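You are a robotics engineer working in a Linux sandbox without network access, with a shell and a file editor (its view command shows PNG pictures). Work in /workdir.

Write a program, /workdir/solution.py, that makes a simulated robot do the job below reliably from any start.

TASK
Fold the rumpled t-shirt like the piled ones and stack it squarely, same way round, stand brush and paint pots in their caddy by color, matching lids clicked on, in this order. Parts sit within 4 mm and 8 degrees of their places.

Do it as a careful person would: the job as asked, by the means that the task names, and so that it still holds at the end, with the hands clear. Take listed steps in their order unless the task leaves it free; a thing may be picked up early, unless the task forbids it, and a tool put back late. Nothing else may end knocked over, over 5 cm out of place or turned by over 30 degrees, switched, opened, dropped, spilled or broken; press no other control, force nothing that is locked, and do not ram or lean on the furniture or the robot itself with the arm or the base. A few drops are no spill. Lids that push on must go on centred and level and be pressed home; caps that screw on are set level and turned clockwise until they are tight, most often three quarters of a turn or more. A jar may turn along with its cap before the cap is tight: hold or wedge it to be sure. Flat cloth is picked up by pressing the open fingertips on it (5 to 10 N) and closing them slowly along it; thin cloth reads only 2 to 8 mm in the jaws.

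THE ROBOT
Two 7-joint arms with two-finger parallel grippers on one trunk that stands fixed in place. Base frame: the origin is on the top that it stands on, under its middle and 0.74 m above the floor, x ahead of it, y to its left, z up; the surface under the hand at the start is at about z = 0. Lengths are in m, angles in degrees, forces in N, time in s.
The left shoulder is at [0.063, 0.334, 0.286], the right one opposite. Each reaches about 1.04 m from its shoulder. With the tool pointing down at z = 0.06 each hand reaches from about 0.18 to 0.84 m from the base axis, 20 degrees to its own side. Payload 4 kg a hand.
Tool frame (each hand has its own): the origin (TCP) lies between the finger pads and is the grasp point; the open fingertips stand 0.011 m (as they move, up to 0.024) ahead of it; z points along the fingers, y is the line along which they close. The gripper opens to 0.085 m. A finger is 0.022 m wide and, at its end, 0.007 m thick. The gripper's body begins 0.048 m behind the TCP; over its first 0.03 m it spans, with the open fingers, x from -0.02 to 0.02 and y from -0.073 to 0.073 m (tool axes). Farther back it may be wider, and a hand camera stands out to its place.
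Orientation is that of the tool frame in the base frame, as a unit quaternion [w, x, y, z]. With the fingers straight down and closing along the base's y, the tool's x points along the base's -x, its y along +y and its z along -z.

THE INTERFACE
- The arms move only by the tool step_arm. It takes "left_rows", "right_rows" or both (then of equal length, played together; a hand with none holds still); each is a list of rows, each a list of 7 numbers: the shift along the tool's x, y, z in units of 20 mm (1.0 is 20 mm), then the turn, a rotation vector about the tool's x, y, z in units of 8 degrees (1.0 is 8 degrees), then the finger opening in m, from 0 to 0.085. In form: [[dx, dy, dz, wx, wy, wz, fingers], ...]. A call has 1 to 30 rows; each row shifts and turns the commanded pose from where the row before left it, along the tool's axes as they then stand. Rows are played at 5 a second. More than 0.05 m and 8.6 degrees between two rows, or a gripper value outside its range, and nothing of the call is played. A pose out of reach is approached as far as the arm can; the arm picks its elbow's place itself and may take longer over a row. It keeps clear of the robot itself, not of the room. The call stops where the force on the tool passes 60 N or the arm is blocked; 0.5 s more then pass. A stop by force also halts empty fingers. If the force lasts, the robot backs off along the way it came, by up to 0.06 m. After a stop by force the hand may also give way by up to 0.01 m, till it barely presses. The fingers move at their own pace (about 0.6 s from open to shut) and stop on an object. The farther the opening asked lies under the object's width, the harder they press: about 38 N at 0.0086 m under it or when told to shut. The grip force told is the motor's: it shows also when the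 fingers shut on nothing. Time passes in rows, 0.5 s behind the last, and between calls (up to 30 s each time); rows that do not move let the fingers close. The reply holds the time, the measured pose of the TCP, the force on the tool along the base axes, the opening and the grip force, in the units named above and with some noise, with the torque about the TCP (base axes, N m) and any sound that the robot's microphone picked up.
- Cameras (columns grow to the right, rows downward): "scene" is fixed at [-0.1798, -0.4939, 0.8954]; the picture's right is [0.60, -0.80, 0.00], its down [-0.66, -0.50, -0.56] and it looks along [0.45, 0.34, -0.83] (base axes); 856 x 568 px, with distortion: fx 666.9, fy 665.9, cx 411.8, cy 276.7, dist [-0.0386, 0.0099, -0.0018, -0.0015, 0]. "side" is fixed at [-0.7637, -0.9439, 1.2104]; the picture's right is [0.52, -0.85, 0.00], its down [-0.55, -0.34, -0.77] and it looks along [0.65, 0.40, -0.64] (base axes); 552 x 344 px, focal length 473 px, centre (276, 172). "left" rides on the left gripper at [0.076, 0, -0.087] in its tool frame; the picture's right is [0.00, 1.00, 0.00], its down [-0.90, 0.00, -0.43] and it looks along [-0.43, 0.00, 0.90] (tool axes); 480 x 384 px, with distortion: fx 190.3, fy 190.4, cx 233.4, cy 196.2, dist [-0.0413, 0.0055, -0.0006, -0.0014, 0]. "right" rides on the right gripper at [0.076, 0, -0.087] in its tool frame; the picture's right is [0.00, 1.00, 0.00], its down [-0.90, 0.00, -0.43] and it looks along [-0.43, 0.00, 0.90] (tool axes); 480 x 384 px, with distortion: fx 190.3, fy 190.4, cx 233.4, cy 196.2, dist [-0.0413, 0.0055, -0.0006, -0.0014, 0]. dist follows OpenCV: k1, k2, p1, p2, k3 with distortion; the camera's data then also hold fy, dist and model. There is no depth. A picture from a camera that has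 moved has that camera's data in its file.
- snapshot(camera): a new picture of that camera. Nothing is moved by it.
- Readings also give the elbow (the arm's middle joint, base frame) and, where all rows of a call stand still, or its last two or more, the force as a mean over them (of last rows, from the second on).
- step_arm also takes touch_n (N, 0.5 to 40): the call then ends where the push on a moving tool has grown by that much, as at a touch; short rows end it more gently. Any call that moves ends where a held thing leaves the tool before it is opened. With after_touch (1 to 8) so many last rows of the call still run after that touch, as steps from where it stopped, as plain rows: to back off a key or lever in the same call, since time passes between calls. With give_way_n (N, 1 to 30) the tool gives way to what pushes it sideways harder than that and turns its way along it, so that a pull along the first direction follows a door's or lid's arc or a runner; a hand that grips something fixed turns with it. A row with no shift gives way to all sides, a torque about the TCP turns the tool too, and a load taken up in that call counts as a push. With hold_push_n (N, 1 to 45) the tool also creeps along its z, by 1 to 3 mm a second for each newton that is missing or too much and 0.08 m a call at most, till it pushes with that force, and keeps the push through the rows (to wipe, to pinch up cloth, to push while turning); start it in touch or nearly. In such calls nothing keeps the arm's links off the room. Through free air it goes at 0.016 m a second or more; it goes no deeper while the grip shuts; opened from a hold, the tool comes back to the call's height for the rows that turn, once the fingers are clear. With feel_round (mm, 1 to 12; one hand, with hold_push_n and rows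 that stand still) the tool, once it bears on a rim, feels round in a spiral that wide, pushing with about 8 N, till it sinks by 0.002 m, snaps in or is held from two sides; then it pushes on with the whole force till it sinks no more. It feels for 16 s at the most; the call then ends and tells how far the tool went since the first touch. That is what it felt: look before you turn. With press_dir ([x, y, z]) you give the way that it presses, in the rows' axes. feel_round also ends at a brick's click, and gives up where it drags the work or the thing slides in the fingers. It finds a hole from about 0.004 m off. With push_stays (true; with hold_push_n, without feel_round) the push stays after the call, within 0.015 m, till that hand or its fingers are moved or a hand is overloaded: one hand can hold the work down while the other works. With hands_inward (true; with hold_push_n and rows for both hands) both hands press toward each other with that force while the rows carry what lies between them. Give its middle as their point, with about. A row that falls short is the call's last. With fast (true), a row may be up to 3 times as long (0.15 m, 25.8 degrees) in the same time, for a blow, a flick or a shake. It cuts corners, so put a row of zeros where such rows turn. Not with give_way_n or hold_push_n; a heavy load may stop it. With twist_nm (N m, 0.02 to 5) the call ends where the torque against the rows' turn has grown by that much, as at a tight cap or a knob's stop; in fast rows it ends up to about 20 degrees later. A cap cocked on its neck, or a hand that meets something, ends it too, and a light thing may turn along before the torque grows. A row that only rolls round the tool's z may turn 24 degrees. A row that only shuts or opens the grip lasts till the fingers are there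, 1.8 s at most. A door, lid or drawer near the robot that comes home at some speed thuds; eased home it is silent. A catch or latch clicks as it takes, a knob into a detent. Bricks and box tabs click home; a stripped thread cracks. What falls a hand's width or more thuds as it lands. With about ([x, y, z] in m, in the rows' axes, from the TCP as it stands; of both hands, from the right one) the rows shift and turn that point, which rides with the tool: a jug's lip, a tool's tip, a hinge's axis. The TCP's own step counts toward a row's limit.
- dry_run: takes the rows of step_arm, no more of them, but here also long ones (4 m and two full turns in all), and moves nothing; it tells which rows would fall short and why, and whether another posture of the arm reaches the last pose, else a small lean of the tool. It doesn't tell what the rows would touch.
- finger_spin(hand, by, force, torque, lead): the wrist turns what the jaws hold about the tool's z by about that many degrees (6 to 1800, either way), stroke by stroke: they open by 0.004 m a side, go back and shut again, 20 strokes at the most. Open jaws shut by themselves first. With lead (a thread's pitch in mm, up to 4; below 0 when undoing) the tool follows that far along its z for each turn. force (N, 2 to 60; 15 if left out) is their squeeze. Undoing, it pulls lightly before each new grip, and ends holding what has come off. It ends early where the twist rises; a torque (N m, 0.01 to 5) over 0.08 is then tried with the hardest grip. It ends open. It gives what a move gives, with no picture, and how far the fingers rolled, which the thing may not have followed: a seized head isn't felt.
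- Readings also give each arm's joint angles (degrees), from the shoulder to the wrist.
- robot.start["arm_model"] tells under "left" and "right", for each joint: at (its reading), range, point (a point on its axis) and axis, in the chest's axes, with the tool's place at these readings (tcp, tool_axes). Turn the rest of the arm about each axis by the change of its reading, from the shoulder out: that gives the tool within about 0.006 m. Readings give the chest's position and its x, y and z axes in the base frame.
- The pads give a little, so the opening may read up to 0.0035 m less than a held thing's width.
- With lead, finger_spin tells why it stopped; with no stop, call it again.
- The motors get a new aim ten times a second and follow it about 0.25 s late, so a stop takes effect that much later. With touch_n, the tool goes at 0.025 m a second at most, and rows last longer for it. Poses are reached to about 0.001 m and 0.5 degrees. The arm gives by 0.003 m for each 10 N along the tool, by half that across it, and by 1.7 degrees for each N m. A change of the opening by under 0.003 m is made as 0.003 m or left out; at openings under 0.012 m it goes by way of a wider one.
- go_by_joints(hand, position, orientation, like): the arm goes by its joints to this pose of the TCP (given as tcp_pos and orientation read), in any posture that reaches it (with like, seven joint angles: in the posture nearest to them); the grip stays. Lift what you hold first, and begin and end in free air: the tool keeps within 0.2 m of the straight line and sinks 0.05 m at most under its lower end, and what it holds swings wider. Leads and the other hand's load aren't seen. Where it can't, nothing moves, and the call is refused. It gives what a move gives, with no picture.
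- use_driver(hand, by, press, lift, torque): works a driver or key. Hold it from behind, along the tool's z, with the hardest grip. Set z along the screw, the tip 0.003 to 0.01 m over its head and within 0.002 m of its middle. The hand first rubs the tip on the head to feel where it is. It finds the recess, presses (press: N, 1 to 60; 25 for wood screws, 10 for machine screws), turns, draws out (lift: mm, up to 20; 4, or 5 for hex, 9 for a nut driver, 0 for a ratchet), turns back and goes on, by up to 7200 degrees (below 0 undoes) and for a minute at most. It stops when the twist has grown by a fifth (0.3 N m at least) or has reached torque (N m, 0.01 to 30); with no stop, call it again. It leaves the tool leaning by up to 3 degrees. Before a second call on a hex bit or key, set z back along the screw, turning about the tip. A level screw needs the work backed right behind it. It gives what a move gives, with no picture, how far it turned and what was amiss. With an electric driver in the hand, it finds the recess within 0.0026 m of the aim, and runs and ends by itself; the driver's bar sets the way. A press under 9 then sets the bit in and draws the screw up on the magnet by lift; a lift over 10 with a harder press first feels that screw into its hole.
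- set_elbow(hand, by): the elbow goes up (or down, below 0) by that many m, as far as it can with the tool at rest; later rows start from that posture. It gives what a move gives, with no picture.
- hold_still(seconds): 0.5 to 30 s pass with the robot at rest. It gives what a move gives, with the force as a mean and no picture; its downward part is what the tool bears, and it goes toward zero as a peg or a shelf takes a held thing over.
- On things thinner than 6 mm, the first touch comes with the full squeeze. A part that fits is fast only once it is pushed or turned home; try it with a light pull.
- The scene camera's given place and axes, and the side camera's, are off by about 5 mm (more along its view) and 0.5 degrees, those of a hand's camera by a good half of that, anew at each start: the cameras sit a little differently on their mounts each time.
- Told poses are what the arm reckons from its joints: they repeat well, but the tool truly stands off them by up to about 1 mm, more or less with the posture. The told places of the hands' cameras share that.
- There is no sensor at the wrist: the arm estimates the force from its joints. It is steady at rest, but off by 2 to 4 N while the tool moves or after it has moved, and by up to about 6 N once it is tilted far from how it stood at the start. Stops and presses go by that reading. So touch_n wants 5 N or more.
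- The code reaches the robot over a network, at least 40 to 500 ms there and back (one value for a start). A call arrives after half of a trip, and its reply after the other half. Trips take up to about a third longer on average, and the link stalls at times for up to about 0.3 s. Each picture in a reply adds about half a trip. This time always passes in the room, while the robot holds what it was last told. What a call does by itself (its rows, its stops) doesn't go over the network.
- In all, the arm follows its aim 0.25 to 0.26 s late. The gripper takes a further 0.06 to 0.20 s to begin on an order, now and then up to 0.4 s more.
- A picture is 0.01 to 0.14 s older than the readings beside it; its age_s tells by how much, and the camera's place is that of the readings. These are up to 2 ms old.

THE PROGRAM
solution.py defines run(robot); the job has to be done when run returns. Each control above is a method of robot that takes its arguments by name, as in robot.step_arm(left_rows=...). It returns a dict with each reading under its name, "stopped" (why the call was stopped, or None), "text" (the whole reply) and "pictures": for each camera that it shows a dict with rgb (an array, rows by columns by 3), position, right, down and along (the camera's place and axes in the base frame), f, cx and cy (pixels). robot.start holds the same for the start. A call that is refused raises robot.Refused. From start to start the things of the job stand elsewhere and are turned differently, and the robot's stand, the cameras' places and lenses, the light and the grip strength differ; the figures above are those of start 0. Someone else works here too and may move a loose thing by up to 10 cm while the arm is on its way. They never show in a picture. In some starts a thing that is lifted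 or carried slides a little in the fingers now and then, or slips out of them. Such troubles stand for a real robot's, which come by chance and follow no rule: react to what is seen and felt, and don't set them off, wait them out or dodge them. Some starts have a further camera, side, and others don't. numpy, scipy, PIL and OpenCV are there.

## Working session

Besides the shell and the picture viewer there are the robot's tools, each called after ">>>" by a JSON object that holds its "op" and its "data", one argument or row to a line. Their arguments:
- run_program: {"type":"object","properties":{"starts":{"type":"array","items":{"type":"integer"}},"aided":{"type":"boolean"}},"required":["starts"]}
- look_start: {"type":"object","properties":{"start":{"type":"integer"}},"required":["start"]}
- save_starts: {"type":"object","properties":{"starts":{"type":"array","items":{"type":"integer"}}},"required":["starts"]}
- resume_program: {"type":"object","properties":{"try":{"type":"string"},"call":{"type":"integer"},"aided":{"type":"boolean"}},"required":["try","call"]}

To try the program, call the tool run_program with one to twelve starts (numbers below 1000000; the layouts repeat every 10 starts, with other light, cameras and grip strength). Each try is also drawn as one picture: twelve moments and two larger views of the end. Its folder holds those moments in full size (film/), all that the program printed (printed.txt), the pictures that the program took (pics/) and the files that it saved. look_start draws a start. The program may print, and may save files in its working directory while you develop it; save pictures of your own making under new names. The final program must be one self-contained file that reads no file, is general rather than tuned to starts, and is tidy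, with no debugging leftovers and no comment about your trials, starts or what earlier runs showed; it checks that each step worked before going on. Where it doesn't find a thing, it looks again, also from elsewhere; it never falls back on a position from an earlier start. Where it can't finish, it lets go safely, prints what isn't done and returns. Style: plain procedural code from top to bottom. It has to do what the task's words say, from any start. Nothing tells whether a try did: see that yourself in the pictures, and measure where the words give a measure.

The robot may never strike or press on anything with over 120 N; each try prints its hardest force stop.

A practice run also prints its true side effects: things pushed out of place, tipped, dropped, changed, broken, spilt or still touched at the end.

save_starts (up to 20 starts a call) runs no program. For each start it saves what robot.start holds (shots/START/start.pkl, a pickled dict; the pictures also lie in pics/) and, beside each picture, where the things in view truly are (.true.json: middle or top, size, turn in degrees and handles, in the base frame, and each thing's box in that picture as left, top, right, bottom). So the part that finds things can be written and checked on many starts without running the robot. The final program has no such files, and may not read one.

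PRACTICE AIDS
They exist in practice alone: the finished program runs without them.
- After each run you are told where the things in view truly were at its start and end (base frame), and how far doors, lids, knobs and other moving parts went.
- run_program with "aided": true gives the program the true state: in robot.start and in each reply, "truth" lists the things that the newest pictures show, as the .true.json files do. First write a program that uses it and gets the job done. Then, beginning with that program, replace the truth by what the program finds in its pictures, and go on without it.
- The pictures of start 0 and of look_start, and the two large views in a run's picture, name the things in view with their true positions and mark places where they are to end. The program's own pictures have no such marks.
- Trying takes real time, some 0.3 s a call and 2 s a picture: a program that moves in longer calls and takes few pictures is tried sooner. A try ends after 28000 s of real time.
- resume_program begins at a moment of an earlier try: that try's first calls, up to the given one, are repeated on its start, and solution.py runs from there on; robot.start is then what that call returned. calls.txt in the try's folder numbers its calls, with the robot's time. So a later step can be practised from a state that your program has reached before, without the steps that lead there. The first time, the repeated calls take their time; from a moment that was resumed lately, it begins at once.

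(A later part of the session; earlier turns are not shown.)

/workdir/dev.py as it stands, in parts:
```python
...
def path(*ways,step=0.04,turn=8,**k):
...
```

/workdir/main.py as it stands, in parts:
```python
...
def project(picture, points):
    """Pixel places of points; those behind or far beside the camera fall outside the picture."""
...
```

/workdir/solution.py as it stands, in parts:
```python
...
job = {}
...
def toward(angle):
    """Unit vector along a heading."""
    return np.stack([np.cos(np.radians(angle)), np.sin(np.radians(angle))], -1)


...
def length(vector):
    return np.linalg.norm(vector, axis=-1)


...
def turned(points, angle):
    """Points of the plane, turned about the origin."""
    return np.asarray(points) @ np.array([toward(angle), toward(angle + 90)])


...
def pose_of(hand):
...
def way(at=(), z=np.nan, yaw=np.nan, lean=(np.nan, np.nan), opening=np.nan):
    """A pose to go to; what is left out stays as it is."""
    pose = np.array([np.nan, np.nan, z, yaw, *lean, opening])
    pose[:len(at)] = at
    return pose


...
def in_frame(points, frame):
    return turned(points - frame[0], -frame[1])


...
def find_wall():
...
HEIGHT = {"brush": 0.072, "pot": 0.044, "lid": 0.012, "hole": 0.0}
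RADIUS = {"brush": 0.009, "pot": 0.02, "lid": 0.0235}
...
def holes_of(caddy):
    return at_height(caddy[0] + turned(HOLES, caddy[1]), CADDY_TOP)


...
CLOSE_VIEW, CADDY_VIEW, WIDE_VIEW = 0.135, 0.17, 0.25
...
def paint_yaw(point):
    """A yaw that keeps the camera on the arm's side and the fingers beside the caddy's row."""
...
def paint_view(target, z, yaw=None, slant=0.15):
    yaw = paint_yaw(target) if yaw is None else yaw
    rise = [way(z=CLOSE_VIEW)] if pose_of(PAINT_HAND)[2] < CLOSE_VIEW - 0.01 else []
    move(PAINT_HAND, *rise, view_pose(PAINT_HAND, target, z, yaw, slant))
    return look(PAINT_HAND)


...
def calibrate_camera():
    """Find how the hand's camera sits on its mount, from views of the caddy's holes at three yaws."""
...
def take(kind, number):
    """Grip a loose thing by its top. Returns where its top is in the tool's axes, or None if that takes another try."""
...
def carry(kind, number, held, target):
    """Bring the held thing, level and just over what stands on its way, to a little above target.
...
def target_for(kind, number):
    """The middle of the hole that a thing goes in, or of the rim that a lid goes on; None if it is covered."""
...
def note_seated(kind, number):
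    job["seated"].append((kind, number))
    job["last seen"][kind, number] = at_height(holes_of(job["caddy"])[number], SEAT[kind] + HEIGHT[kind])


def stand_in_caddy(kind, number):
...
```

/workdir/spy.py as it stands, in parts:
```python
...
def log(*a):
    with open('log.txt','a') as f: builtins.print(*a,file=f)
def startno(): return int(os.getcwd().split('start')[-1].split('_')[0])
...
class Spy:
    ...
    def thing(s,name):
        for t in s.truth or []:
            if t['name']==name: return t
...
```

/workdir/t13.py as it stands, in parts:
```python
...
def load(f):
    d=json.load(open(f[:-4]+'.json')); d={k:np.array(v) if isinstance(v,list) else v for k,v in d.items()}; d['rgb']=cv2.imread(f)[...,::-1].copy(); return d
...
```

```bash
cd /workdir; grep -h "Stopped" runs/*/printed.txt | sort | uniq -c | sort -rn | cut -c1-120; grep -l "Stopped" runs/0[3-5]*/printed.txt; ls runs | cut -c1-3 | uniq -c | tr '\n' ' '
```

```text
      7 Stopped: a pot is not to be seen. Not done: stand the brush and the pots in the caddy; click the lids on.
      4 Stopped: the shirt does not come to lie flat. Not done: fold the shirt and stack it; stand the brush and the pot
      3 Stopped: the shirt is not to be seen. Not done: fold the shirt and stack it; stand the brush and the pots in the
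      3 Stopped: the right arm does not get back round the mast. Not done: fold the shirt and stack it; stand the brush 
      3 Stopped: a pot does not go into its hole. Not done: stand the brush and the pots in the caddy; click the lids on
      3 Stopped: a lid does not click on. Not done: click the lids on.
      3 Stopped: a brush does not go into its hole. Not done: stand the brush and the pots in the caddy; click the lids 
      2 Stopped: a lid is not to be seen. Not done: click the lids on.
      1 Stopped: the shirt does not come to lie neatly on the pile. Not done: fold the shirt and stack it; stand the bru
      1 Stopped: the caddy is not to be seen. Not done: stand the brush and the pots in the caddy; click the lids on.
      1 Stopped: the caddy is not to be seen. Not done: click the lids on.
      1 Stopped: a brush is not to be seen. Not done: stand the brush and the pots in the caddy; click the lids on.
runs/039_start90/printed.txt
runs/039_start98/printed.txt
runs/045_start110/printed.txt
runs/047_start127/printed.txt
runs/050_start140/printed.txt
runs/050_start141/printed.txt
runs/050_start142/printed.txt
runs/050_start143/printed.txt
runs/050_start144/printed.txt
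runs/050_start147/printed.txt
runs/050_start149/printed.txt
runs/051_start141/printed.txt
runs/052_start149/printed.txt
runs/052_start150/printed.txt
runs/052_start155/printed.txt
runs/052_start161/printed.txt
runs/052_start163/printed.txt
runs/053_start164/printed.txt
runs/053_start166/printed.txt
runs/053_start168/printed.txt
runs/054_start168/printed.txt
runs/056_start193/printed.txt
runs/057_start194/printed.txt
runs/059_start211/printed.txt
      1 002       1 003       1 004       4 005       1 006       1 007       1 008       1 009       1 010       1 011       1 012       1 013      12 014       3 015       4 016       6 017       4 018       6 019       4 020       6 021       5 022       1 023       1 024       1 025       1 026      10 027       1 028       1 029       1 030       1 031       7 032       6 033       1 034       1 035       7 036       6 037       6 038      10 039       1 040       1 041       1 042       1 043       1 044      10 045       1 046      12 047       1 048       1 049      12 050       8 051      12 052       8 053       6 054      12 055       6 056       6 057       3 058      12 059 
```

```bash
cd /workdir; cat devinit.py; python3 - <<'E'
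import json,glob
f=sorted(glob.glob('/workdir/shots/*/pics/*scene.true.json')+glob.glob('/workdir/shots/*/*scene.true.json'))[0]
d=json.load(open(f)); print(f)
for t in (d if isinstance(d,list) else d['things']):
    if 'orange' in t['name']: print(t)
E
```

```text
import sys; sys.path.insert(0,'/workdir')
import main as M, viz
from main import *
from spy import *
def init(robot,wall=None,opening=None):
    robot=Spy(robot); viz.hook(M,robot)
    job.update(robot=robot,readings=dict(robot.start),opening=opening or {h:OPEN for h in HANDS},mount={h:np.zeros(6) for h in HANDS},sounds=[],caddy=None,labels=None,seated=[],wall=wall)
    job['last seen']={}
    return robot
def shot(robot,cam,name):
    r=robot.snapshot(camera=cam); cv2.imwrite(name+'.png',r['pictures'][cam]['rgb'][...,::-1])
    t=robot.thing('purple t-shirt')
    if t: log('T',name,{k:t.get(k) for k in('centre','top_z','own_corners','neck','lies_open')})
    return r['pictures'][cam]
def oblique(robot,middle,angle,name):
    """two slanting close views of the pile"""
    ims=[]
    for yaw,z in ((angle-90,0.17),(angle,0.17)):
        p=way(middle+toward(yaw)*(-0.05),z=z,yaw=yaw,lean=(0,0),opening=OPEN); p[4:6]=reach_lean('left',p[:3])
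        move('left',p); pic=look('left')
        c=project(pic,at_height(middle,0.05)).astype(int); im=np.pad(pic['rgb'],((150,150),(150,150),(0,0)))
        ims.append(im[c[1]+30:c[1]+270,c[0]+30:c[0]+270])
    cv2.imwrite(name+'.png',np.hstack(ims)[...,::-1])
def segd(a,b,c,d):
    t=np.linspace(0,1,25)[:,None]; P=a+(b-a)*t
    return min(distance_to_line(p,c,d) for p in P)
def segs(h):
    p=pose_of(h); ax=tool_axes(p); w=p[:3]-ax[:,2]*WRIST_TO_TCP; e=np.array(job['readings'][h+'_elbow']); cam=p[:3]+ax@[0.076,0,-0.1]
    return {'up':(SHOULDER[h],e,0.048),'fore':(e,w,0.046),'hand':(w,p[:3]-ax[:,2]*0.08,0.046),'cam':(cam-ax[:,1]*0.02,cam+ax[:,1]*0.02,0.025),'base':(SHOULDER[h]*[1,1,0],SHOULDER[h],0.048)}
def clearance(tag=''):
    S={h:segs(h) for h in HANDS}; m=(np.array([0,0,0.1]),np.array([-0.2,0,0.9]))
    mast=min((segd(a,b,*m)-r-0.014,h[0]+k) for h in HANDS for k,(a,b,r) in S[h].items())
    arms=min((segd(a,b,c,d)-r-s,k+'-'+l) for k,(a,b,r) in S['left'].items() for l,(c,d,s) in S['right'].items())
    e=job['readings']['left_elbow']
    log('CLEAR',tag,'mast %.3f %s'%mast,'arms %.3f %s'%arms,'elbow v %.3f'%((e[0]+e[1])*.7071),'qL',np.round(job['readings']['left_joint angles']),'qR',np.round(job['readings']['right_joint angles']))
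/workdir/shots/0/pics/000_scene.true.json
{'name': 'orange paint pot', 'centre': [0.364, -0.435, 0.028], 'size': [0.04, 0.04, 0.044], 'yaw': -45.0, 'tilt': 0, 'foot_top_z': [0.006, 0.05], 'box': [577, 320, 611, 358]}
{'name': 'orange pot lid', 'centre': [0.37, -0.537, 0.012], 'size': [0.047, 0.047, 0.012], 'yaw': -45.0, 'tilt': 0, 'foot_top_z': [0.006, 0.018], 'box': [636, 362, 671, 396]}
{'name': 'orange napkin', 'centre': [0.737, -0.148, 0.014], 'corners': [[0.702, -0.266, 0.008], [0.837, -0.135, 0.025], [0.782, -0.065, 0.004], [0.604, -0.136, 0.001]], 'top_z': 0.043, 'own_corners': [[0.801, -0.157, 0.001], [0.782, -0.065, 0.004], [0.633, -0.167, 0.001], [0.773, -0.258, 0.001]], 'lies_open': 0.34, 'box': [531, 86, 610, 168]}
```

```bash
cd /workdir; cat > zoo.py <<'E'
import sys; sys.path.insert(0,'/workdir')
from devinit import *
import pickle
NAMES=['orange','black','green']
def name_of(kind,number): return 'stencil brush' if kind=='brush' else NAMES[number]+(' paint pot' if kind=='pot' else ' pot lid')
def drop_carry(kind,number,held,target,f):
    mv=M.move
    def move(hand,up,over,**k):
        M.move=mv; now=pose_of(hand); mid=over.copy(); end=over.copy()
        d=length(over[:2]-now[:2]); g=min(1.0,f+0.05/d)
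        for i in (0,1,3,4,5): mid[i]=now[i]+f*(over[i]-now[i]); end[i]=now[i]+g*(over[i]-now[i])
        end[6]=2*RADIUS[kind]+0.012
        mv(hand,up,mid,end,**k); log('DROPPED',kind,number,round(f,2),mid[:2],'goal',over[:2]); mv(hand,way(opening=end[6]))
        mv(hand,way(z=0.15),way(lean=(0,0)))
        return False
    M.move=move
    M.carry(kind,number,held,target)
def run(robot):
    robot=Spy(robot); n=startno(); rng=np.random.default_rng(n); zoo=[]
    def fold():
        find_wall(); move('left',way((0.25,0.3),z=0.3,yaw=135))
    def trial(kind,number):
        for k in range(3):
            target=M.target_for(kind,number)
            if target is None: return
            try: held=M.take(kind,number)
            except RuntimeError: return
            if held is None: return
            f=rng.uniform(0.35,0.9); drop_carry(kind,number,held,target,f)
            pic=paint_view(job['caddy'][0]+turned([0,-0.05],job['caddy'][1]),WIDE_VIEW)
            t=robot.thing(name_of(kind,number)); log('LANDED',kind,number,round(f,2),t and {a:t[a] for a in('centre','tilt','yaw','foot_top_z')}, t and in_frame(np.array(t['centre'][:2]),job['caddy']))
            if t is None: return
            c=np.array(t['centre'])
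            if t['tilt']<3 and t['foot_top_z'][0]<0.008:
                job['last seen'][kind,number]=c+[0,0,HEIGHT[kind]/2]; continue
            if t['tilt']<3 and length(c[:2]-holes_of(job['caddy'])[number][:2])<0.003 and kind!='lid':
                note_seated(kind,number); return
            yaw=paint_yaw(c); side=toward(yaw+90)
            pics=[pic]+[paint_view(c[:2]+side*a,0.15,yaw,s) for a,s in((0,0.1),(0.08,0.35),(-0.08,0.35))]
            zoo.append(dict(kind=kind,number=number,truth=t,all=robot.truth,pics=pics,job={a:(dict(b) if isinstance(b,dict) else list(b) if isinstance(b,list) else b) for a,b in job.items() if a not in('robot','readings')}))
            pickle.dump(zoo,open('zoo.pkl','wb'))
            return
    def fill():
        calibrate_camera()
        if n%2==0:
            M.stand_in_caddy('brush',3)
            for k in (2,1,0) if n%4 else (0,1,2): trial('pot',k)
        else:
            trial('brush',3) if n%4==1 else None
            for k in range(3):
                if n%4==1: break
            M.job['last seen'].pop(('brush',3),None) if n%4==1 else M.stand_in_caddy('brush',3)
            for k in range(3): M.stand_in_caddy('pot',k)
            for k in range(3): trial('lid',k)
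    M.fold_shirt=fold; M.fill_caddy=fill; M.close_pots=lambda:None
    M.run(robot)
E
echo "exec(open('/workdir/zoo.py').read())" > solution.py
```

```text
(no output)
```

>>> {"op": "run_program", "data": {
  "starts": [0,1,2,3,4,5,6,7,8,9,10,11],
  "aided": true
}}

```text
start 0: the program ran to its end; ended at 150 s after 99 calls; force stops 0; side effects: none; picture: runs/060_start0/film.png
truly, at the start (base frame, m): purple t-shirt middle [0.14, -0.099, 0.032], its own corners (two of the hem, then the upper outer ends) [[0.094, -0.18, 0.004], [0.162, -0.13, 0.001], [0.242, -0.096, 0.003], [0.052, -0.063, 0.009]], the middle of its top edge [0.165, -0.012, 0.01], 22% lying open; orange paint pot middle [0.364, -0.435, 0.028], turned -45.0 degrees; black paint pot middle [0.415, -0.486, 0.028], turned -45.0 degrees; green paint pot middle [0.313, -0.384, 0.028], turned -45.0 degrees; stencil brush middle [0.272, -0.527, 0.042], turned -45.0 degrees; orange pot lid middle [0.37, -0.537, 0.012], turned -45.0 degrees; black pot lid middle [0.262, -0.429, 0.012], turned -45.0 degrees; green pot lid middle [0.316, -0.483, 0.012], turned -45.0 degrees; paint caddy middle [0.428, -0.371, 0.018], turned -45.0 degrees; paint board middle [0.357, -0.442, 0.003], turned -45.0 degrees; orange napkin middle [0.737, -0.148, 0.014], its own corners [[0.801, -0.157, 0.001], [0.782, -0.065, 0.004], [0.633, -0.167, 0.001], [0.773, -0.258, 0.001]], 34% lying open
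truly, at the end (base frame, m): purple t-shirt middle [0.14, -0.099, 0.032], its own corners (two of the hem, then the upper outer ends) [[0.094, -0.18, 0.004], [0.162, -0.13, 0.001], [0.242, -0.096, 0.003], [0.052, -0.063, 0.009]], the middle of its top edge [0.165, -0.012, 0.01], 22% lying open; orange paint pot middle [0.374, -0.344, 0.052], turned -44.0 degrees; black paint pot middle [0.429, -0.409, 0.052], turned -45.0 degrees; green paint pot middle [0.355, -0.42, 0.026], turned -45.0 degrees; stencil brush middle [0.493, -0.427, 0.046], turned -45.0 degrees; orange pot lid middle [0.37, -0.537, 0.012], turned -45.0 degrees; black pot lid middle [0.262, -0.429, 0.012], turned -45.0 degrees; green pot lid middle [0.316, -0.483, 0.012], turned -45.0 degrees; paint board middle [0.357, -0.442, 0.003], turned -45.0 degrees; paint caddy middle [0.428, -0.371, 0.018], turned -45.0 degrees

start 1: the program ran to its end; ended at 273 s after 202 calls; force stops 0; side effects: none; picture: runs/060_start1/film.png
truly, at the start (base frame, m): purple t-shirt middle [0.104, -0.134, 0.032], its own corners (two of the hem, then the upper outer ends) [[0.059, -0.216, 0.004], [0.127, -0.165, 0.001], [0.207, -0.132, 0.003], [0.017, -0.099, 0.009]], the middle of its top edge [0.129, -0.047, 0.01], 22% lying open; orange paint pot middle [0.329, -0.47, 0.028], turned -45.0 degrees; black paint pot middle [0.38, -0.521, 0.028], turned -45.0 degrees; green paint pot middle [0.278, -0.419, 0.028], turned -45.0 degrees; stencil brush middle [0.237, -0.562, 0.042], turned -45.0 degrees; orange pot lid middle [0.334, -0.572, 0.012], turned -45.0 degrees; black pot lid middle [0.227, -0.465, 0.012], turned -45.0 degrees; green pot lid middle [0.281, -0.518, 0.012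], turned -45.0 degrees; paint caddy middle [0.392, -0.407, 0.018], turned -45.0 degrees; paint board middle [0.322, -0.477, 0.003], turned -45.0 degrees; orange napkin middle [0.701, -0.183, 0.014], its own corners [[0.766, -0.192, 0.001], [0.746, -0.101, 0.004], [0.598, -0.202, 0.001], [0.738, -0.294, 0.001]], 34% lying open
truly, at the end (base frame, m): purple t-shirt middle [0.104, -0.134, 0.032], its own corners (two of the hem, then the upper outer ends) [[0.059, -0.216, 0.004], [0.127, -0.165, 0.001], [0.207, -0.132, 0.003], [0.017, -0.099, 0.009]], the middle of its top edge [0.129, -0.047, 0.01], 22% lying open; orange paint pot middle [0.342, -0.349, 0.034], turned -45.0 degrees; black paint pot middle [0.382, -0.389, 0.034], turned -3.0 degrees; green paint pot middle [0.421, -0.428, 0.034], turned -45.0 degrees; stencil brush middle [0.506, -0.422, 0.012], turned -74.0 degrees; orange pot lid middle [0.341, -0.372, 0.051], turned -20.0 degrees; black pot lid middle [0.293, -0.523, 0.021], turned 66.0 degrees; green pot lid middle [0.28, -0.518, 0.012], turned -45.0 degrees; orange napkin middle [0.701, -0.183, 0.014], its own corners [[0.766, -0.192, 0.001], [0.746, -0.101, 0.004], [0.598, -0.202, 0.001], [0.738, -0.294, 0.001]], 34% lying open; paint caddy middle [0.392, -0.407, 0.018], turned -45.0 degrees

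start 2: the program ran to its end; ended at 105 s after 87 calls; force stops 0; side effects: none; picture: runs/060_start2/film.png
truly, at the start (base frame, m): purple t-shirt middle [0.069, -0.169, 0.032], its own corners (two of the hem, then the upper outer ends) [[0.023, -0.251, 0.004], [0.091, -0.201, 0.001], [0.172, -0.167, 0.003], [-0.018, -0.134, 0.009]], the middle of its top edge [0.094, -0.082, 0.01], 22% lying open; orange paint pot middle [0.293, -0.506, 0.028], turned -45.0 degrees; black paint pot middle [0.344, -0.556, 0.028], turned -45.0 degrees; green paint pot middle [0.243, -0.455, 0.028], turned -45.0 degrees; stencil brush middle [0.202, -0.598, 0.042], turned -45.0 degrees; orange pot lid middle [0.299, -0.607, 0.012], turned -45.0 degrees; black pot lid middle [0.192, -0.5, 0.012], turned -45.0 degrees; green pot lid middle [0.245, -0.554, 0.012], turned -45.0 degrees; orange napkin middle [0.666, -0.219, 0.014], its own corners [[0.731, -0.228, 0.001], [0.711, -0.136, 0.004], [0.562, -0.237, 0.001], [0.702, -0.329, 0.001]], 34% lying open; paint board middle [0.286, -0.513, 0.003], turned -45.0 degrees
truly, at the end (base frame, m): purple t-shirt middle [0.069, -0.169, 0.032], its own corners (two of the hem, then the upper outer ends) [[0.021, -0.252, 0.003], [0.091, -0.201, 0.001], [0.172, -0.167, 0.003], [-0.018, -0.134, 0.009]], the middle of its top edge [0.094, -0.082, 0.01], 21% lying open; orange paint pot middle [0.241, -0.538, 0.026], turned -167.0 degrees; black paint pot middle [0.362, -0.554, 0.026], turned 133.0 degrees; green paint pot middle [0.109, -0.262, 0.02], turned 133.0 degrees; stencil brush middle [0.422, -0.499, 0.046], turned -44.0 degrees; orange pot lid middle [0.299, -0.607, 0.012], turned -45.0 degrees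; black pot lid middle [0.192, -0.5, 0.012], turned -45.0 degrees; green pot lid middle [0.204, -0.573, 0.012], turned -60.0 degrees; paint board middle [0.286, -0.513, 0.003], turned -45.0 degrees; paint caddy middle [0.357, -0.442, 0.018], turned -45.0 degrees; folded purple t-shirt middle [-0.094, 0.21, 0.03], turned -65.0 degrees

start 3: the program ran to its end; ended at 205 s after 169 calls; force stops 0; side effects: none; picture: runs/060_start3/film.png
truly, at the start (base frame, m): purple t-shirt middle [0.14, -0.169, 0.032], its own corners (two of the hem, then the upper outer ends) [[0.094, -0.251, 0.004], [0.162, -0.201, 0.001], [0.242, -0.167, 0.003], [0.052, -0.134, 0.009]], the middle of its top edge [0.165, -0.082, 0.01], 22% lying open; orange paint pot middle [0.364, -0.506, 0.028], turned -45.0 degrees; black paint pot middle [0.415, -0.556, 0.028], turned -45.0 degrees; green paint pot middle [0.313, -0.455, 0.028], turned -45.0 degrees; stencil brush middle [0.272, -0.598, 0.042], turned -45.0 degrees; orange pot lid middle [0.37, -0.607, 0.012], turned -45.0 degrees; black pot lid middle [0.262, -0.5, 0.012], turned -45.0 degrees; green pot lid middle [0.316, -0.554, 0.012], turned -45.0 degrees; paint caddy middle [0.428, -0.442, 0.018], turned -45.0 degrees; paint board middle [0.357, -0.513, 0.003], turned -45.0 degrees
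truly, at the end (base frame, m): purple t-shirt middle [0.14, -0.169, 0.032], its own corners (two of the hem, then the upper outer ends) [[0.094, -0.251, 0.004], [0.162, -0.201, 0.001], [0.242, -0.167, 0.003], [0.052, -0.134, 0.009]], the middle of its top edge [0.165, -0.082, 0.01], 22% lying open; orange paint pot middle [0.38, -0.384, 0.034], turned -45.0 degrees; black paint pot middle [0.419, -0.424, 0.034], turned -49.0 degrees; green paint pot middle [0.458, -0.462, 0.034], turned -45.0 degrees; stencil brush middle [0.494, -0.498, 0.046], turned -45.0 degrees; orange pot lid middle [0.346, -0.48, 0.012], turned -39.0 degrees; black pot lid middle [0.397, -0.433, 0.05], turned -53.0 degrees; green pot lid middle [0.391, -0.523, 0.012], turned -46.0 degrees; paint board middle [0.357, -0.513, 0.003], turned -45.0 degrees; paint caddy middle [0.429, -0.442, 0.018], turned -45.0 degrees

start 4: the program ran to its end; ended at 110 s after 91 calls; force stops 0; side effects: none; picture: runs/060_start4/film.png
truly, at the start (base frame, m): purple t-shirt middle [0.14, -0.169, 0.032], its own corners (two of the hem, then the upper outer ends) [[0.094, -0.251, 0.004], [0.162, -0.201, 0.001], [0.242, -0.167, 0.003], [0.052, -0.134, 0.009]], the middle of its top edge [0.165, -0.082, 0.01], 22% lying open; orange paint pot middle [0.364, -0.506, 0.028], turned -45.0 degrees; black paint pot middle [0.415, -0.556, 0.028], turned -45.0 degrees; green paint pot middle [0.313, -0.455, 0.028], turned -45.0 degrees; stencil brush middle [0.272, -0.598, 0.042], turned -45.0 degrees; orange pot lid middle [0.37, -0.607, 0.012], turned -45.0 degrees; black pot lid middle [0.262, -0.5, 0.012], turned -45.0 degrees; green pot lid middle [0.316, -0.554, 0.012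], turned -45.0 degrees; paint caddy middle [0.428, -0.442, 0.018], turned -45.0 degrees; paint board middle [0.357, -0.513, 0.003], turned -45.0 degrees; orange napkin middle [0.737, -0.219, 0.014], its own corners [[0.801, -0.228, 0.001], [0.782, -0.136, 0.004], [0.633, -0.237, 0.001], [0.773, -0.329, 0.001]], 34% lying open
truly, at the end (base frame, m): purple t-shirt middle [0.14, -0.169, 0.032], its own corners (two of the hem, then the upper outer ends) [[0.094, -0.251, 0.004], [0.162, -0.201, 0.001], [0.242, -0.167, 0.003], [0.052, -0.134, 0.009]], the middle of its top edge [0.165, -0.082, 0.01], 22% lying open; orange paint pot middle [0.378, -0.377, 0.04], turned -49.0 degrees; black paint pot middle [0.461, -0.464, 0.04], turned -60.0 degrees; green paint pot middle [0.412, -0.422, 0.04], turned 71.0 degrees; stencil brush middle [0.491, -0.498, 0.046], turned -46.0 degrees; orange pot lid middle [0.37, -0.607, 0.012], turned -45.0 degrees; black pot lid middle [0.262, -0.5, 0.012], turned -45.0 degrees; green pot lid middle [0.316, -0.554, 0.012], turned -45.0 degrees; paint caddy middle [0.428, -0.441, 0.018], turned -45.0 degrees; paint board middle [0.357, -0.513, 0.003], turned -45.0 degrees; folded purple t-shirt middle [-0.064, 0.188, 0.03], turned -52.0 degrees; folded purple t-shirt middle [-0.063, 0.194, 0.01], turned -54.0 degrees

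start 5: the program ran to its end; ended at 233 s after 153 calls; force stops 0; side effects: none; picture: runs/060_start5/film.png
truly, at the start (base frame, m): purple t-shirt middle [0.14, -0.099, 0.032], its own corners (two of the hem, then the upper outer ends) [[0.094, -0.18, 0.004], [0.162, -0.13, 0.001], [0.242, -0.096, 0.003], [0.052, -0.063, 0.009]], the middle of its top edge [0.165, -0.012, 0.01], 22% lying open; orange paint pot middle [0.364, -0.435, 0.028], turned -45.0 degrees; black paint pot middle [0.415, -0.486, 0.028], turned -45.0 degrees; green paint pot middle [0.313, -0.384, 0.028], turned -45.0 degrees; stencil brush middle [0.272, -0.527, 0.042], turned -45.0 degrees; orange pot lid middle [0.37, -0.537, 0.012], turned -45.0 degrees; black pot lid middle [0.262, -0.429, 0.012], turned -45.0 degrees; green pot lid middle [0.316, -0.483, 0.012], turned -45.0 degrees; paint board middle [0.357, -0.442, 0.003], turned -45.0 degrees; paint caddy middle [0.428, -0.371, 0.018], turned -45.0 degrees
truly, at the end (base frame, m): purple t-shirt middle [0.14, -0.099, 0.032], its own corners (two of the hem, then the upper outer ends) [[0.094, -0.18, 0.004], [0.162, -0.13, 0.001], [0.242, -0.096, 0.003], [0.052, -0.063, 0.009]], the middle of its top edge [0.165, -0.012, 0.01], 22% lying open; orange paint pot middle [0.378, -0.313, 0.034], turned -45.0 degrees; black paint pot middle [0.417, -0.353, 0.034], turned -18.0 degrees; green paint pot middle [0.457, -0.392, 0.034], turned -45.0 degrees; stencil brush middle [0.397, -0.465, 0.014], turned 76.0 degrees; orange pot lid middle [0.354, -0.368, 0.024], turned -6.0 degrees; black pot lid middle [0.333, -0.439, 0.012], turned 45.0 degrees; green pot lid middle [0.409, -0.412, 0.027],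 turned 12.0 degrees; paint board middle [0.357, -0.442, 0.003], turned -45.0 degrees; paint caddy middle [0.428, -0.371, 0.018], turned -45.0 degrees

start 6: the program ran to its end; ended at 121 s after 87 calls; force stops 0; side effects: none; picture: runs/060_start6/film.png
truly, at the start (base frame, m): purple t-shirt middle [0.175, -0.134, 0.032], its own corners (two of the hem, then the upper outer ends) [[0.129, -0.216, 0.004], [0.197, -0.165, 0.001], [0.278, -0.132, 0.003], [0.088, -0.099, 0.009]], the middle of its top edge [0.2, -0.047, 0.01], 22% lying open; orange paint pot middle [0.4, -0.47, 0.028], turned -45.0 degrees; black paint pot middle [0.45, -0.521, 0.028], turned -45.0 degrees; green paint pot middle [0.349, -0.419, 0.028], turned -45.0 degrees; stencil brush middle [0.308, -0.562, 0.042], turned -45.0 degrees; orange pot lid middle [0.405, -0.572, 0.012], turned -45.0 degrees; black pot lid middle [0.298, -0.465, 0.012], turned -45.0 degrees; green pot lid middle [0.351, -0.518, 0.012], turned -45.0 degrees; paint caddy middle [0.463, -0.407, 0.018], turned -45.0 degrees; paint board middle [0.392, -0.477, 0.003], turned -45.0 degrees
truly, at the end (base frame, m): purple t-shirt middle [0.175, -0.134, 0.032], its own corners (two of the hem, then the upper outer ends) [[0.129, -0.216, 0.004], [0.197, -0.165, 0.001], [0.278, -0.132, 0.003], [0.088, -0.099, 0.009]], the middle of its top edge [0.2, -0.047, 0.01], 22% lying open; orange paint pot middle [0.404, -0.39, 0.052], turned -51.0 degrees; black paint pot middle [0.456, -0.51, 0.026], turned 146.0 degrees; green paint pot middle [0.451, -0.386, 0.04], turned -65.0 degrees; stencil brush middle [0.526, -0.462, 0.046], turned -46.0 degrees; orange pot lid middle [0.405,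 -0.572, 0.012], turned -45.0 degrees; black pot lid middle [0.298, -0.465, 0.012], turned -45.0 degrees; green pot lid middle [0.351, -0.518, 0.012], turned -45.0 degrees; paint board middle [0.392, -0.477, 0.003], turned -45.0 degrees; paint caddy middle [0.462, -0.406, 0.018], turned -45.0 degrees

start 7: the program ran to its end; ended at 198 s after 138 calls; force stops 0; side effects: none; picture: runs/060_start7/film.png
truly, at the start (base frame, m): purple t-shirt middle [0.069, -0.169, 0.032], its own corners (two of the hem, then the upper outer ends) [[0.023, -0.251, 0.004], [0.091, -0.201, 0.001], [0.172, -0.167, 0.003], [-0.018, -0.134, 0.009]], the middle of its top edge [0.094, -0.082, 0.01], 22% lying open; orange paint pot middle [0.293, -0.506, 0.028], turned -45.0 degrees; black paint pot middle [0.344, -0.556, 0.028], turned -45.0 degrees; green paint pot middle [0.243, -0.455, 0.028], turned -45.0 degrees; stencil brush middle [0.202, -0.598, 0.042], turned -45.0 degrees; orange pot lid middle [0.299, -0.607, 0.012], turned -45.0 degrees; black pot lid middle [0.192, -0.5, 0.012], turned -45.0 degrees; green pot lid middle [0.245, -0.554, 0.012], turned -45.0 degrees; paint board middle [0.286, -0.513, 0.003], turned -45.0 degrees
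truly, at the end (base frame, m): purple t-shirt middle [0.069, -0.169, 0.032], its own corners (two of the hem, then the upper outer ends) [[0.023, -0.251, 0.004], [0.091, -0.201, 0.001], [0.172, -0.167, 0.003], [-0.018, -0.134, 0.009]], the middle of its top edge [0.094, -0.082, 0.01], 22% lying open; orange paint pot middle [0.306, -0.383, 0.034], turned -45.0 degrees; black paint pot middle [0.346, -0.422, 0.034], turned -45.0 degrees; green paint pot middle [0.385, -0.462, 0.034], turned -45.0 degrees; stencil brush middle [0.42, -0.498, 0.046], turned -44.0 degrees; orange pot lid middle [0.289, -0.466, 0.012], turned 11.0 degrees; black pot lid middle [0.321, -0.437, 0.053], turned -63.0 degrees; green pot lid middle [0.363, -0.471, 0.05], turned -51.0 degrees; paint board middle [0.286, -0.513, 0.003], turned -45.0 degrees; paint caddy middle [0.356, -0.441, 0.018], turned -45.0 degrees

start 8: the program ran to its end; ended at 114 s after 87 calls; force stops 0; side effects: none; picture: runs/060_start8/film.png
truly, at the start (base frame, m): purple t-shirt middle [0.14, -0.099, 0.032], its own corners (two of the hem, then the upper outer ends) [[0.094, -0.18, 0.004], [0.162, -0.13, 0.001], [0.242, -0.096, 0.003], [0.052, -0.063, 0.009]], the middle of its top edge [0.165, -0.012, 0.01], 22% lying open; orange paint pot middle [0.364, -0.435, 0.028], turned -45.0 degrees; black paint pot middle [0.415, -0.486, 0.028], turned -45.0 degrees; green paint pot middle [0.313, -0.384, 0.028], turned -45.0 degrees; stencil brush middle [0.272, -0.527, 0.042], turned -45.0 degrees; orange pot lid middle [0.37, -0.537, 0.012], turned -45.0 degrees; black pot lid middle [0.262, -0.429, 0.012], turned -45.0 degrees; green pot lid middle [0.316, -0.483, 0.012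], turned -45.0 degrees; paint board middle [0.357, -0.442, 0.003], turned -45.0 degrees; paint caddy middle [0.428, -0.371, 0.018], turned -45.0 degrees
truly, at the end (base frame, m): purple t-shirt middle [0.14, -0.099, 0.032], its own corners (two of the hem, then the upper outer ends) [[0.094, -0.18, 0.004], [0.162, -0.13, 0.001], [0.242, -0.096, 0.003], [0.052, -0.063, 0.009]], the middle of its top edge [0.165, -0.012, 0.01], 22% lying open; orange paint pot middle [0.382, -0.438, 0.026], turned 138.0 degrees; black paint pot middle [0.421, -0.35, 0.04], turned -32.0 degrees; green paint pot middle [0.41, -0.409, 0.051], turned -30.0 degrees; stencil brush middle [0.491, -0.427, 0.046], turned -47.0 degrees; orange pot lid middle [0.37, -0.537, 0.012], turned -45.0 degrees; black pot lid middle [0.262, -0.429, 0.012], turned -45.0 degrees; green pot lid middle [0.316, -0.483, 0.012], turned -45.0 degrees; paint board middle [0.357, -0.442, 0.003], turned -45.0 degrees; paint caddy middle [0.427, -0.37, 0.018], turned -45.0 degrees

start 9: the program ran to its end; ended at 204 s after 153 calls; force stops 0; side effects: none; picture: runs/060_start9/film.png
truly, at the start (base frame, m): purple t-shirt middle [0.069, -0.169, 0.032], its own corners (two of the hem, then the upper outer ends) [[0.023, -0.251, 0.004], [0.091, -0.201, 0.001], [0.172, -0.167, 0.003], [-0.018, -0.134, 0.009]], the middle of its top edge [0.094, -0.082, 0.01], 22% lying open; orange paint pot middle [0.293, -0.506, 0.028], turned -45.0 degrees; black paint pot middle [0.344, -0.556, 0.028], turned -45.0 degrees; green paint pot middle [0.243, -0.455, 0.028], turned -45.0 degrees; stencil brush middle [0.202, -0.598, 0.042], turned -45.0 degrees; orange pot lid middle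 [0.299, -0.607, 0.012], turned -45.0 degrees; black pot lid middle [0.192, -0.5, 0.012], turned -45.0 degrees; green pot lid middle [0.245, -0.554, 0.012], turned -45.0 degrees; orange napkin middle [0.666, -0.219, 0.014], its own corners [[0.731, -0.228, 0.001], [0.711, -0.136, 0.004], [0.562, -0.237, 0.001], [0.702, -0.329, 0.001]], 34% lying open; paint board middle [0.286, -0.513, 0.003], turned -45.0 degrees
truly, at the end (base frame, m): purple t-shirt middle [0.069, -0.169, 0.032], its own corners (two of the hem, then the upper outer ends) [[0.023, -0.251, 0.004], [0.091, -0.201, 0.001], [0.172, -0.167, 0.003], [-0.018, -0.134, 0.009]], the middle of its top edge [0.094, -0.082, 0.01], 22% lying open; orange paint pot middle [0.307, -0.384, 0.034], turned -45.0 degrees; black paint pot middle [0.347, -0.423, 0.034], turned -45.0 degrees; green paint pot middle [0.385, -0.463, 0.034], turned -45.0 degrees; stencil brush middle [0.394, -0.509, 0.066], turned -35.0 degrees; orange pot lid middle [0.299, -0.418, 0.048], turned -22.0 degrees; black pot lid middle [0.321, -0.491, 0.012], turned -2.0 degrees; green pot lid middle [0.362, -0.506, 0.027], turned -58.0 degrees; paint board middle [0.286, -0.513, 0.003], turned -45.0 degrees; paint caddy middle [0.356, -0.442, 0.018], turned -45.0 degrees

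start 10: the program ran to its end; ended at 118 s after 87 calls; force stops 0; side effects: none; picture: runs/060_start10/film.png
truly, at the start (base frame, m): purple t-shirt middle [0.14, -0.099, 0.032], its own corners (two of the hem, then the upper outer ends) [[0.094, -0.18, 0.004], [0.162, -0.13, 0.001], [0.242, -0.096, 0.003], [0.052, -0.063, 0.009]], the middle of its top edge [0.165, -0.012, 0.01], 22% lying open; orange paint pot middle [0.364, -0.435, 0.028], turned -45.0 degrees; black paint pot middle [0.415, -0.486, 0.028], turned -45.0 degrees; green paint pot middle [0.313, -0.384, 0.028], turned -45.0 degrees; stencil brush middle [0.272, -0.527, 0.042], turned -45.0 degrees; orange pot lid middle [0.37, -0.537, 0.012], turned -45.0 degrees; black pot lid middle [0.262, -0.429, 0.012], turned -45.0 degrees; green pot lid middle [0.316, -0.483, 0.012], turned -45.0 degrees; paint board middle [0.357, -0.442, 0.003], turned -45.0 degrees; paint caddy middle [0.428, -0.371, 0.018], turned -45.0 degrees
truly, at the end (base frame, m): purple t-shirt middle [0.14, -0.099, 0.032], its own corners (two of the hem, then the upper outer ends) [[0.094, -0.18, 0.004], [0.162, -0.13, 0.001], [0.242, -0.096, 0.003], [0.052, -0.063, 0.009]], the middle of its top edge [0.165, -0.012, 0.01], 22% lying open; orange paint pot middle [0.379, -0.307, 0.04], turned -35.0 degrees; black paint pot middle [0.423, -0.469, 0.026], turned 142.0 degrees; green paint pot middle [0.465, -0.393, 0.04], turned -58.0 degrees; stencil brush middle [0.493, -0.428, 0.046], turned -45.0 degrees; orange pot lid middle [0.37, -0.537, 0.012], turned -45.0 degrees; black pot lid middle [0.262, -0.429, 0.012], turned -45.0 degrees; green pot lid middle [0.316, -0.483, 0.012],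 turned -45.0 degrees; paint caddy middle [0.428, -0.371, 0.018], turned -45.0 degrees; paint board middle [0.357, -0.442, 0.003], turned -45.0 degrees

start 11: the program ran to its end; ended at 210 s after 143 calls; force stops 0; side effects: none; picture: runs/060_start11/film.png
truly, at the start (base frame, m): purple t-shirt middle [0.104, -0.134, 0.032], its own corners (two of the hem, then the upper outer ends) [[0.059, -0.216, 0.004], [0.127, -0.165, 0.001], [0.207, -0.132, 0.003], [0.017, -0.099, 0.009]], the middle of its top edge [0.129, -0.047, 0.01], 22% lying open; orange paint pot middle [0.329, -0.47, 0.028], turned -45.0 degrees; black paint pot middle [0.38, -0.521, 0.028], turned -45.0 degrees; green paint pot middle [0.278, -0.419, 0.028], turned -45.0 degrees; stencil brush middle [0.237, -0.562, 0.042], turned -45.0 degrees; orange pot lid middle [0.334, -0.572, 0.012], turned -45.0 degrees; black pot lid middle [0.227, -0.465, 0.012], turned -45.0 degrees; green pot lid middle [0.281, -0.518, 0.012], turned -45.0 degrees; paint caddy middle [0.392, -0.407, 0.018], turned -45.0 degrees; paint board middle [0.322, -0.477, 0.003], turned -45.0 degrees; orange napkin middle [0.701, -0.183, 0.014], its own corners [[0.766, -0.192, 0.001], [0.746, -0.101, 0.004], [0.598, -0.202, 0.001], [0.738, -0.294, 0.001]], 34% lying open
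truly, at the end (base frame, m): purple t-shirt middle [0.104, -0.134, 0.032], its own corners (two of the hem, then the upper outer ends) [[0.059, -0.216, 0.004], [0.127, -0.165, 0.001], [0.207, -0.132, 0.003], [0.017, -0.099, 0.009]], the middle of its top edge [0.129, -0.047, 0.01], 22% lying open; orange paint pot middle [0.344, -0.349, 0.034], turned -45.0 degrees; black paint pot middle [0.382, -0.389, 0.034], turned -45.0 degrees; green paint pot middle [0.422, -0.429, 0.034], turned -45.0 degrees; stencil brush middle [0.456, -0.463, 0.046], turned -45.0 degrees; orange pot lid middle [0.292, -0.396, 0.012], turned -79.0 degrees; black pot lid middle [0.344, -0.418, 0.027], turned -59.0 degrees; green pot lid middle [0.221, -0.491, 0.012], turned -47.0 degrees; paint board middle [0.322, -0.477, 0.003], turned -45.0 degrees; paint caddy middle [0.392, -0.407, 0.018], turned -45.0 degrees
```

```bash
cd /workdir; cp main_059.py solution.py; grep -h LANDED runs/060_*/log.txt | sed -e "s/LANDED //" -e "s/'//g" | cut -c1-150 | sort -k1,1 -k3,3n; cat > zoolib.py <<'E'
import pickle,glob,sys,cv2,numpy as np
sys.path.insert(0,'/workdir')
Z=[]
for f in sorted(glob.glob('/workdir/runs/060_*/zoo.pkl')+glob.glob('/workdir/zoo_extra/*.pkl')):
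    for z in pickle.load(open(f,'rb')): z['run']=f.split('/')[-2]; Z.append(z)
E
cat > t28.py <<'E'
from zoolib import *
from main import *
ims=[]
for i,z in enumerate(Z):
    row=[]
    for p in z['pics'][1:3]:
        c=project(p,np.array(z['truth']['centre'])).astype(int); im=np.pad(p['rgb'],((70,70),(70,70),(0,0)))[c[1]+20:c[1]+120,c[0]+20:c[0]+120]
        row.append(cv2.resize(im[...,::-1],(160,160),interpolation=cv2.INTER_CUBIC))
    im=np.hstack(row); cv2.putText(im,f"{i} {z['kind']} t{z['truth']['tilt']}",(2,14),0,0.5,(0,255,255),1); ims.append(im)
while len(ims)%6: ims.append(ims[0]*0)
cv2.imwrite('v/a.png',np.vstack([np.hstack(ims[i:i+6]) for i in range(0,len(ims),6)]))
E
python3 t28.py
```

```text
brush 3 0.63 {centre: [0.393, -0.491, 0.042], tilt: 0, yaw: -45.0, foot_top_z: [0.006, 0.078]} [ 0.0596 -0.0594]
brush 3 0.79 {centre: [0.432, -0.462, 0.052], tilt: 44, yaw: -49.0, foot_top_z: [0.019, 0.085]} [ 0.0675 -0.0613]
brush 3 0.83 {centre: [0.395, -0.509, 0.066], tilt: 0, yaw: -35.0, foot_top_z: [0.03, 0.102]} [ 0.0753 -0.0207]
brush 3 0.87 {centre: [0.505, -0.422, 0.012], tilt: 98, yaw: -75.0, foot_top_z: [-0.004, 0.028]} [0.09   0.0686]
lid 2 0.38 {centre: [0.409, -0.412, 0.027], tilt: 51, yaw: 12.0, foot_top_z: [-0.001, 0.054]} [ 0.0164 -0.0417]
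lid 0 0.4 {centre: [0.375, -0.505, 0.012], tilt: 0, yaw: -52.0, foot_top_z: [0.006, 0.018]} [ 0.0073 -0.0835]
lid 0 0.42 {centre: [0.338, -0.471, 0.012], tilt: 0, yaw: -54.0, foot_top_z: [0.006, 0.018]} [ 0.0064 -0.0829]
lid 0 0.43 {centre: [0.338, -0.468, 0.012], tilt: 0, yaw: -53.0, foot_top_z: [0.006, 0.018]} [ 0.0045 -0.0806]
lid 0 0.48 {centre: [0.346, -0.48, 0.012], tilt: 180, yaw: -39.0, foot_top_z: [0.006, 0.018]} [-0.0309 -0.0866]
lid 0 0.51 {centre: [0.299, -0.486, 0.012], tilt: 0, yaw: -48.0, foot_top_z: [0.006, 0.018]} [-0.0082 -0.0718]
lid 2 0.51 {centre: [0.389, -0.431, 0.012], tilt: 0, yaw: -25.0, foot_top_z: [0.006, 0.018]} [ 0.0156 -0.0693]
lid 1 0.52 {centre: [0.315, -0.421, 0.012], tilt: 0, yaw: -49.0, foot_top_z: [0.006, 0.018]} [-0.045  -0.0637]
lid 1 0.58 {centre: [0.293, -0.523, 0.021], tilt: 25, yaw: 66.0, foot_top_z: [0.005, 0.037]} [ 0.0117 -0.1513]
lid 0 0.62 {centre: [0.292, -0.396, 0.012], tilt: 180, yaw: -79.0, foot_top_z: [0.006, 0.018]} [-0.0792 -0.0626]
lid 1 0.63 {centre: [0.333, -0.439, 0.012], tilt: 180, yaw: 45.0, foot_top_z: [0.006, 0.018]} [-0.0184 -0.1145]
lid 2 0.67 {centre: [0.391, -0.523, 0.012], tilt: 180, yaw: -46.0, foot_top_z: [0.006, 0.018]} [ 0.0313 -0.0847]
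lid 0 0.68 {centre: [0.3, -0.417, 0.049], tilt: 40, yaw: -20.0, foot_top_z: [0.027, 0.07]} [-0.0563 -0.0224]
lid 1 0.68 {centre: [0.344, -0.418, 0.027], tilt: 52, yaw: -59.0, foot_top_z: [-0.001, 0.055]} [-0.0269 -0.0413]
lid 0 0.69 {centre: [0.289, -0.466, 0.012], tilt: 180, yaw: 11.0, foot_top_z: [0.006, 0.018]} [-0.0293 -0.0645]
lid 2 0.74 {centre: [0.362, -0.506, 0.027], tilt: 55, yaw: -58.0, foot_top_z: [-0.001, 0.056]} [ 0.0505 -0.0413]
lid 1 0.78 {centre: [0.322, -0.491, 0.012], tilt: 180, yaw: -2.0, foot_top_z: [0.006, 0.018]} [ 0.0116 -0.059 ]
lid 2 0.78 {centre: [0.363, -0.471, 0.05], tilt: 48, yaw: -51.0, foot_top_z: [0.023, 0.077]} [ 0.0265 -0.0156]
lid 0 0.79 {centre: [0.356, -0.368, 0.024], tilt: 141, yaw: -7.0, foot_top_z: [-0.001, 0.05]} [-0.0522 -0.0479]
lid 1 0.79 {centre: [0.397, -0.433, 0.05], tilt: 48, yaw: -53.0, foot_top_z: [0.023, 0.077]} [-0.0286 -0.0173]
lid 1 0.84 {centre: [0.321, -0.437, 0.053], tilt: 77, yaw: -63.0, foot_top_z: [0.021, 0.084]} [-0.0272 -0.0214]
lid 0 0.87 {centre: [0.341, -0.372, 0.051], tilt: 51, yaw: -21.0, foot_top_z: [0.023, 0.079]} [-0.0613 -0.0107]
pot 2 0.36 {centre: [0.355, -0.42, 0.026], tilt: 90, yaw: -45.0, foot_top_z: [-0.001, 0.053]} [-0.0183 -0.0854]
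pot 2 0.37 {centre: [0.357, -0.383, 0.028], tilt: 0, yaw: -44.0, foot_top_z: [0.006, 0.05]} [-0.043  -0.0578]
pot 1 0.46 {centre: [0.423, -0.469, 0.026], tilt: 90, yaw: 142.0, foot_top_z: [0.004, 0.048]} [ 0.066 -0.073]
pot 2 0.49 {centre: [0.292, -0.47, 0.026], tilt: 90, yaw: -44.0, foot_top_z: [-0.002, 0.054]} [-0.0254 -0.0661]
pot 1 0.5 {centre: [0.417, -0.404, 0.052], tilt: 0, yaw: -44.0, foot_top_z: [0.03, 0.074]} [ 0.0143 -0.0303]
pot 1 0.51 {centre: [0.339, -0.53, 0.026], tilt: 90, yaw: -55.0, foot_top_z: [0.003, 0.049]} [ 0.0503 -0.0746]
pot 0 0.53 {centre: [0.383, -0.425, 0.026], tilt: 90, yaw: 139.0, foot_top_z: [-0.002, 0.054]} [ 0.0083 -0.0684]
pot 2 0.53 {centre: [0.41, -0.409, 0.051], tilt: 20, yaw: -30.0, foot_top_z: [0.022, 0.08]} [ 0.0162 -0.038 ]
pot 1 0.54 {centre: [0.456, -0.51, 0.026], tilt: 90, yaw: 146.0, foot_top_z: [-0.002, 0.054]} [ 0.0699 -0.0774]
pot 0 0.55 {centre: [0.404, -0.39, 0.052], tilt: 0, yaw: -51.0, foot_top_z: [0.03, 0.074]} [-0.052  -0.0301]
pot 1 0.63 {centre: [0.416, -0.452, 0.052], tilt: 0, yaw: -46.0, foot_top_z: [0.03, 0.074]} [-0.0011 -0.0155]
pot 2 0.65 {centre: [0.461, -0.426, 0.052], tilt: 0, yaw: -49.0, foot_top_z: [0.03, 0.074]} [ 0.0136 -0.0148]
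pot 0 0.7 {centre: [0.374, -0.344, 0.052], tilt: 0, yaw: -44.0, foot_top_z: [0.03, 0.074]} [-0.0585 -0.0182]
pot 0 0.8 {centre: [0.241, -0.538, 0.026], tilt: 90, yaw: -167.0, foot_top_z: [0.002, 0.049]} [-0.0127 -0.1501]
pot 0 0.81 {centre: [0.379, -0.307, 0.04], tilt: 51, yaw: -35.0, foot_top_z: [0.005, 0.075]} [-0.0798  0.0102]
pot 0 0.87 {centre: [0.378, -0.377, 0.04], tilt: 50, yaw: -48.0, foot_top_z: [0.005, 0.076]} [-0.081   0.0107]
pot 2 0.88 {centre: [0.465, -0.393, 0.04], tilt: 49, yaw: -58.0, foot_top_z: [0.005, 0.076]} [0.0418 0.0104]
pot 1 0.89 {centre: [0.42, -0.353, 0.04], tilt: 56, yaw: -35.0, foot_top_z: [0.005, 0.075]} [-0.0163  0.0088]
pot 2 0.89 {centre: [0.412, -0.422, 0.04], tilt: 50, yaw: 71.0, foot_top_z: [0.005, 0.076]} [-0.0252  0.0029]
```

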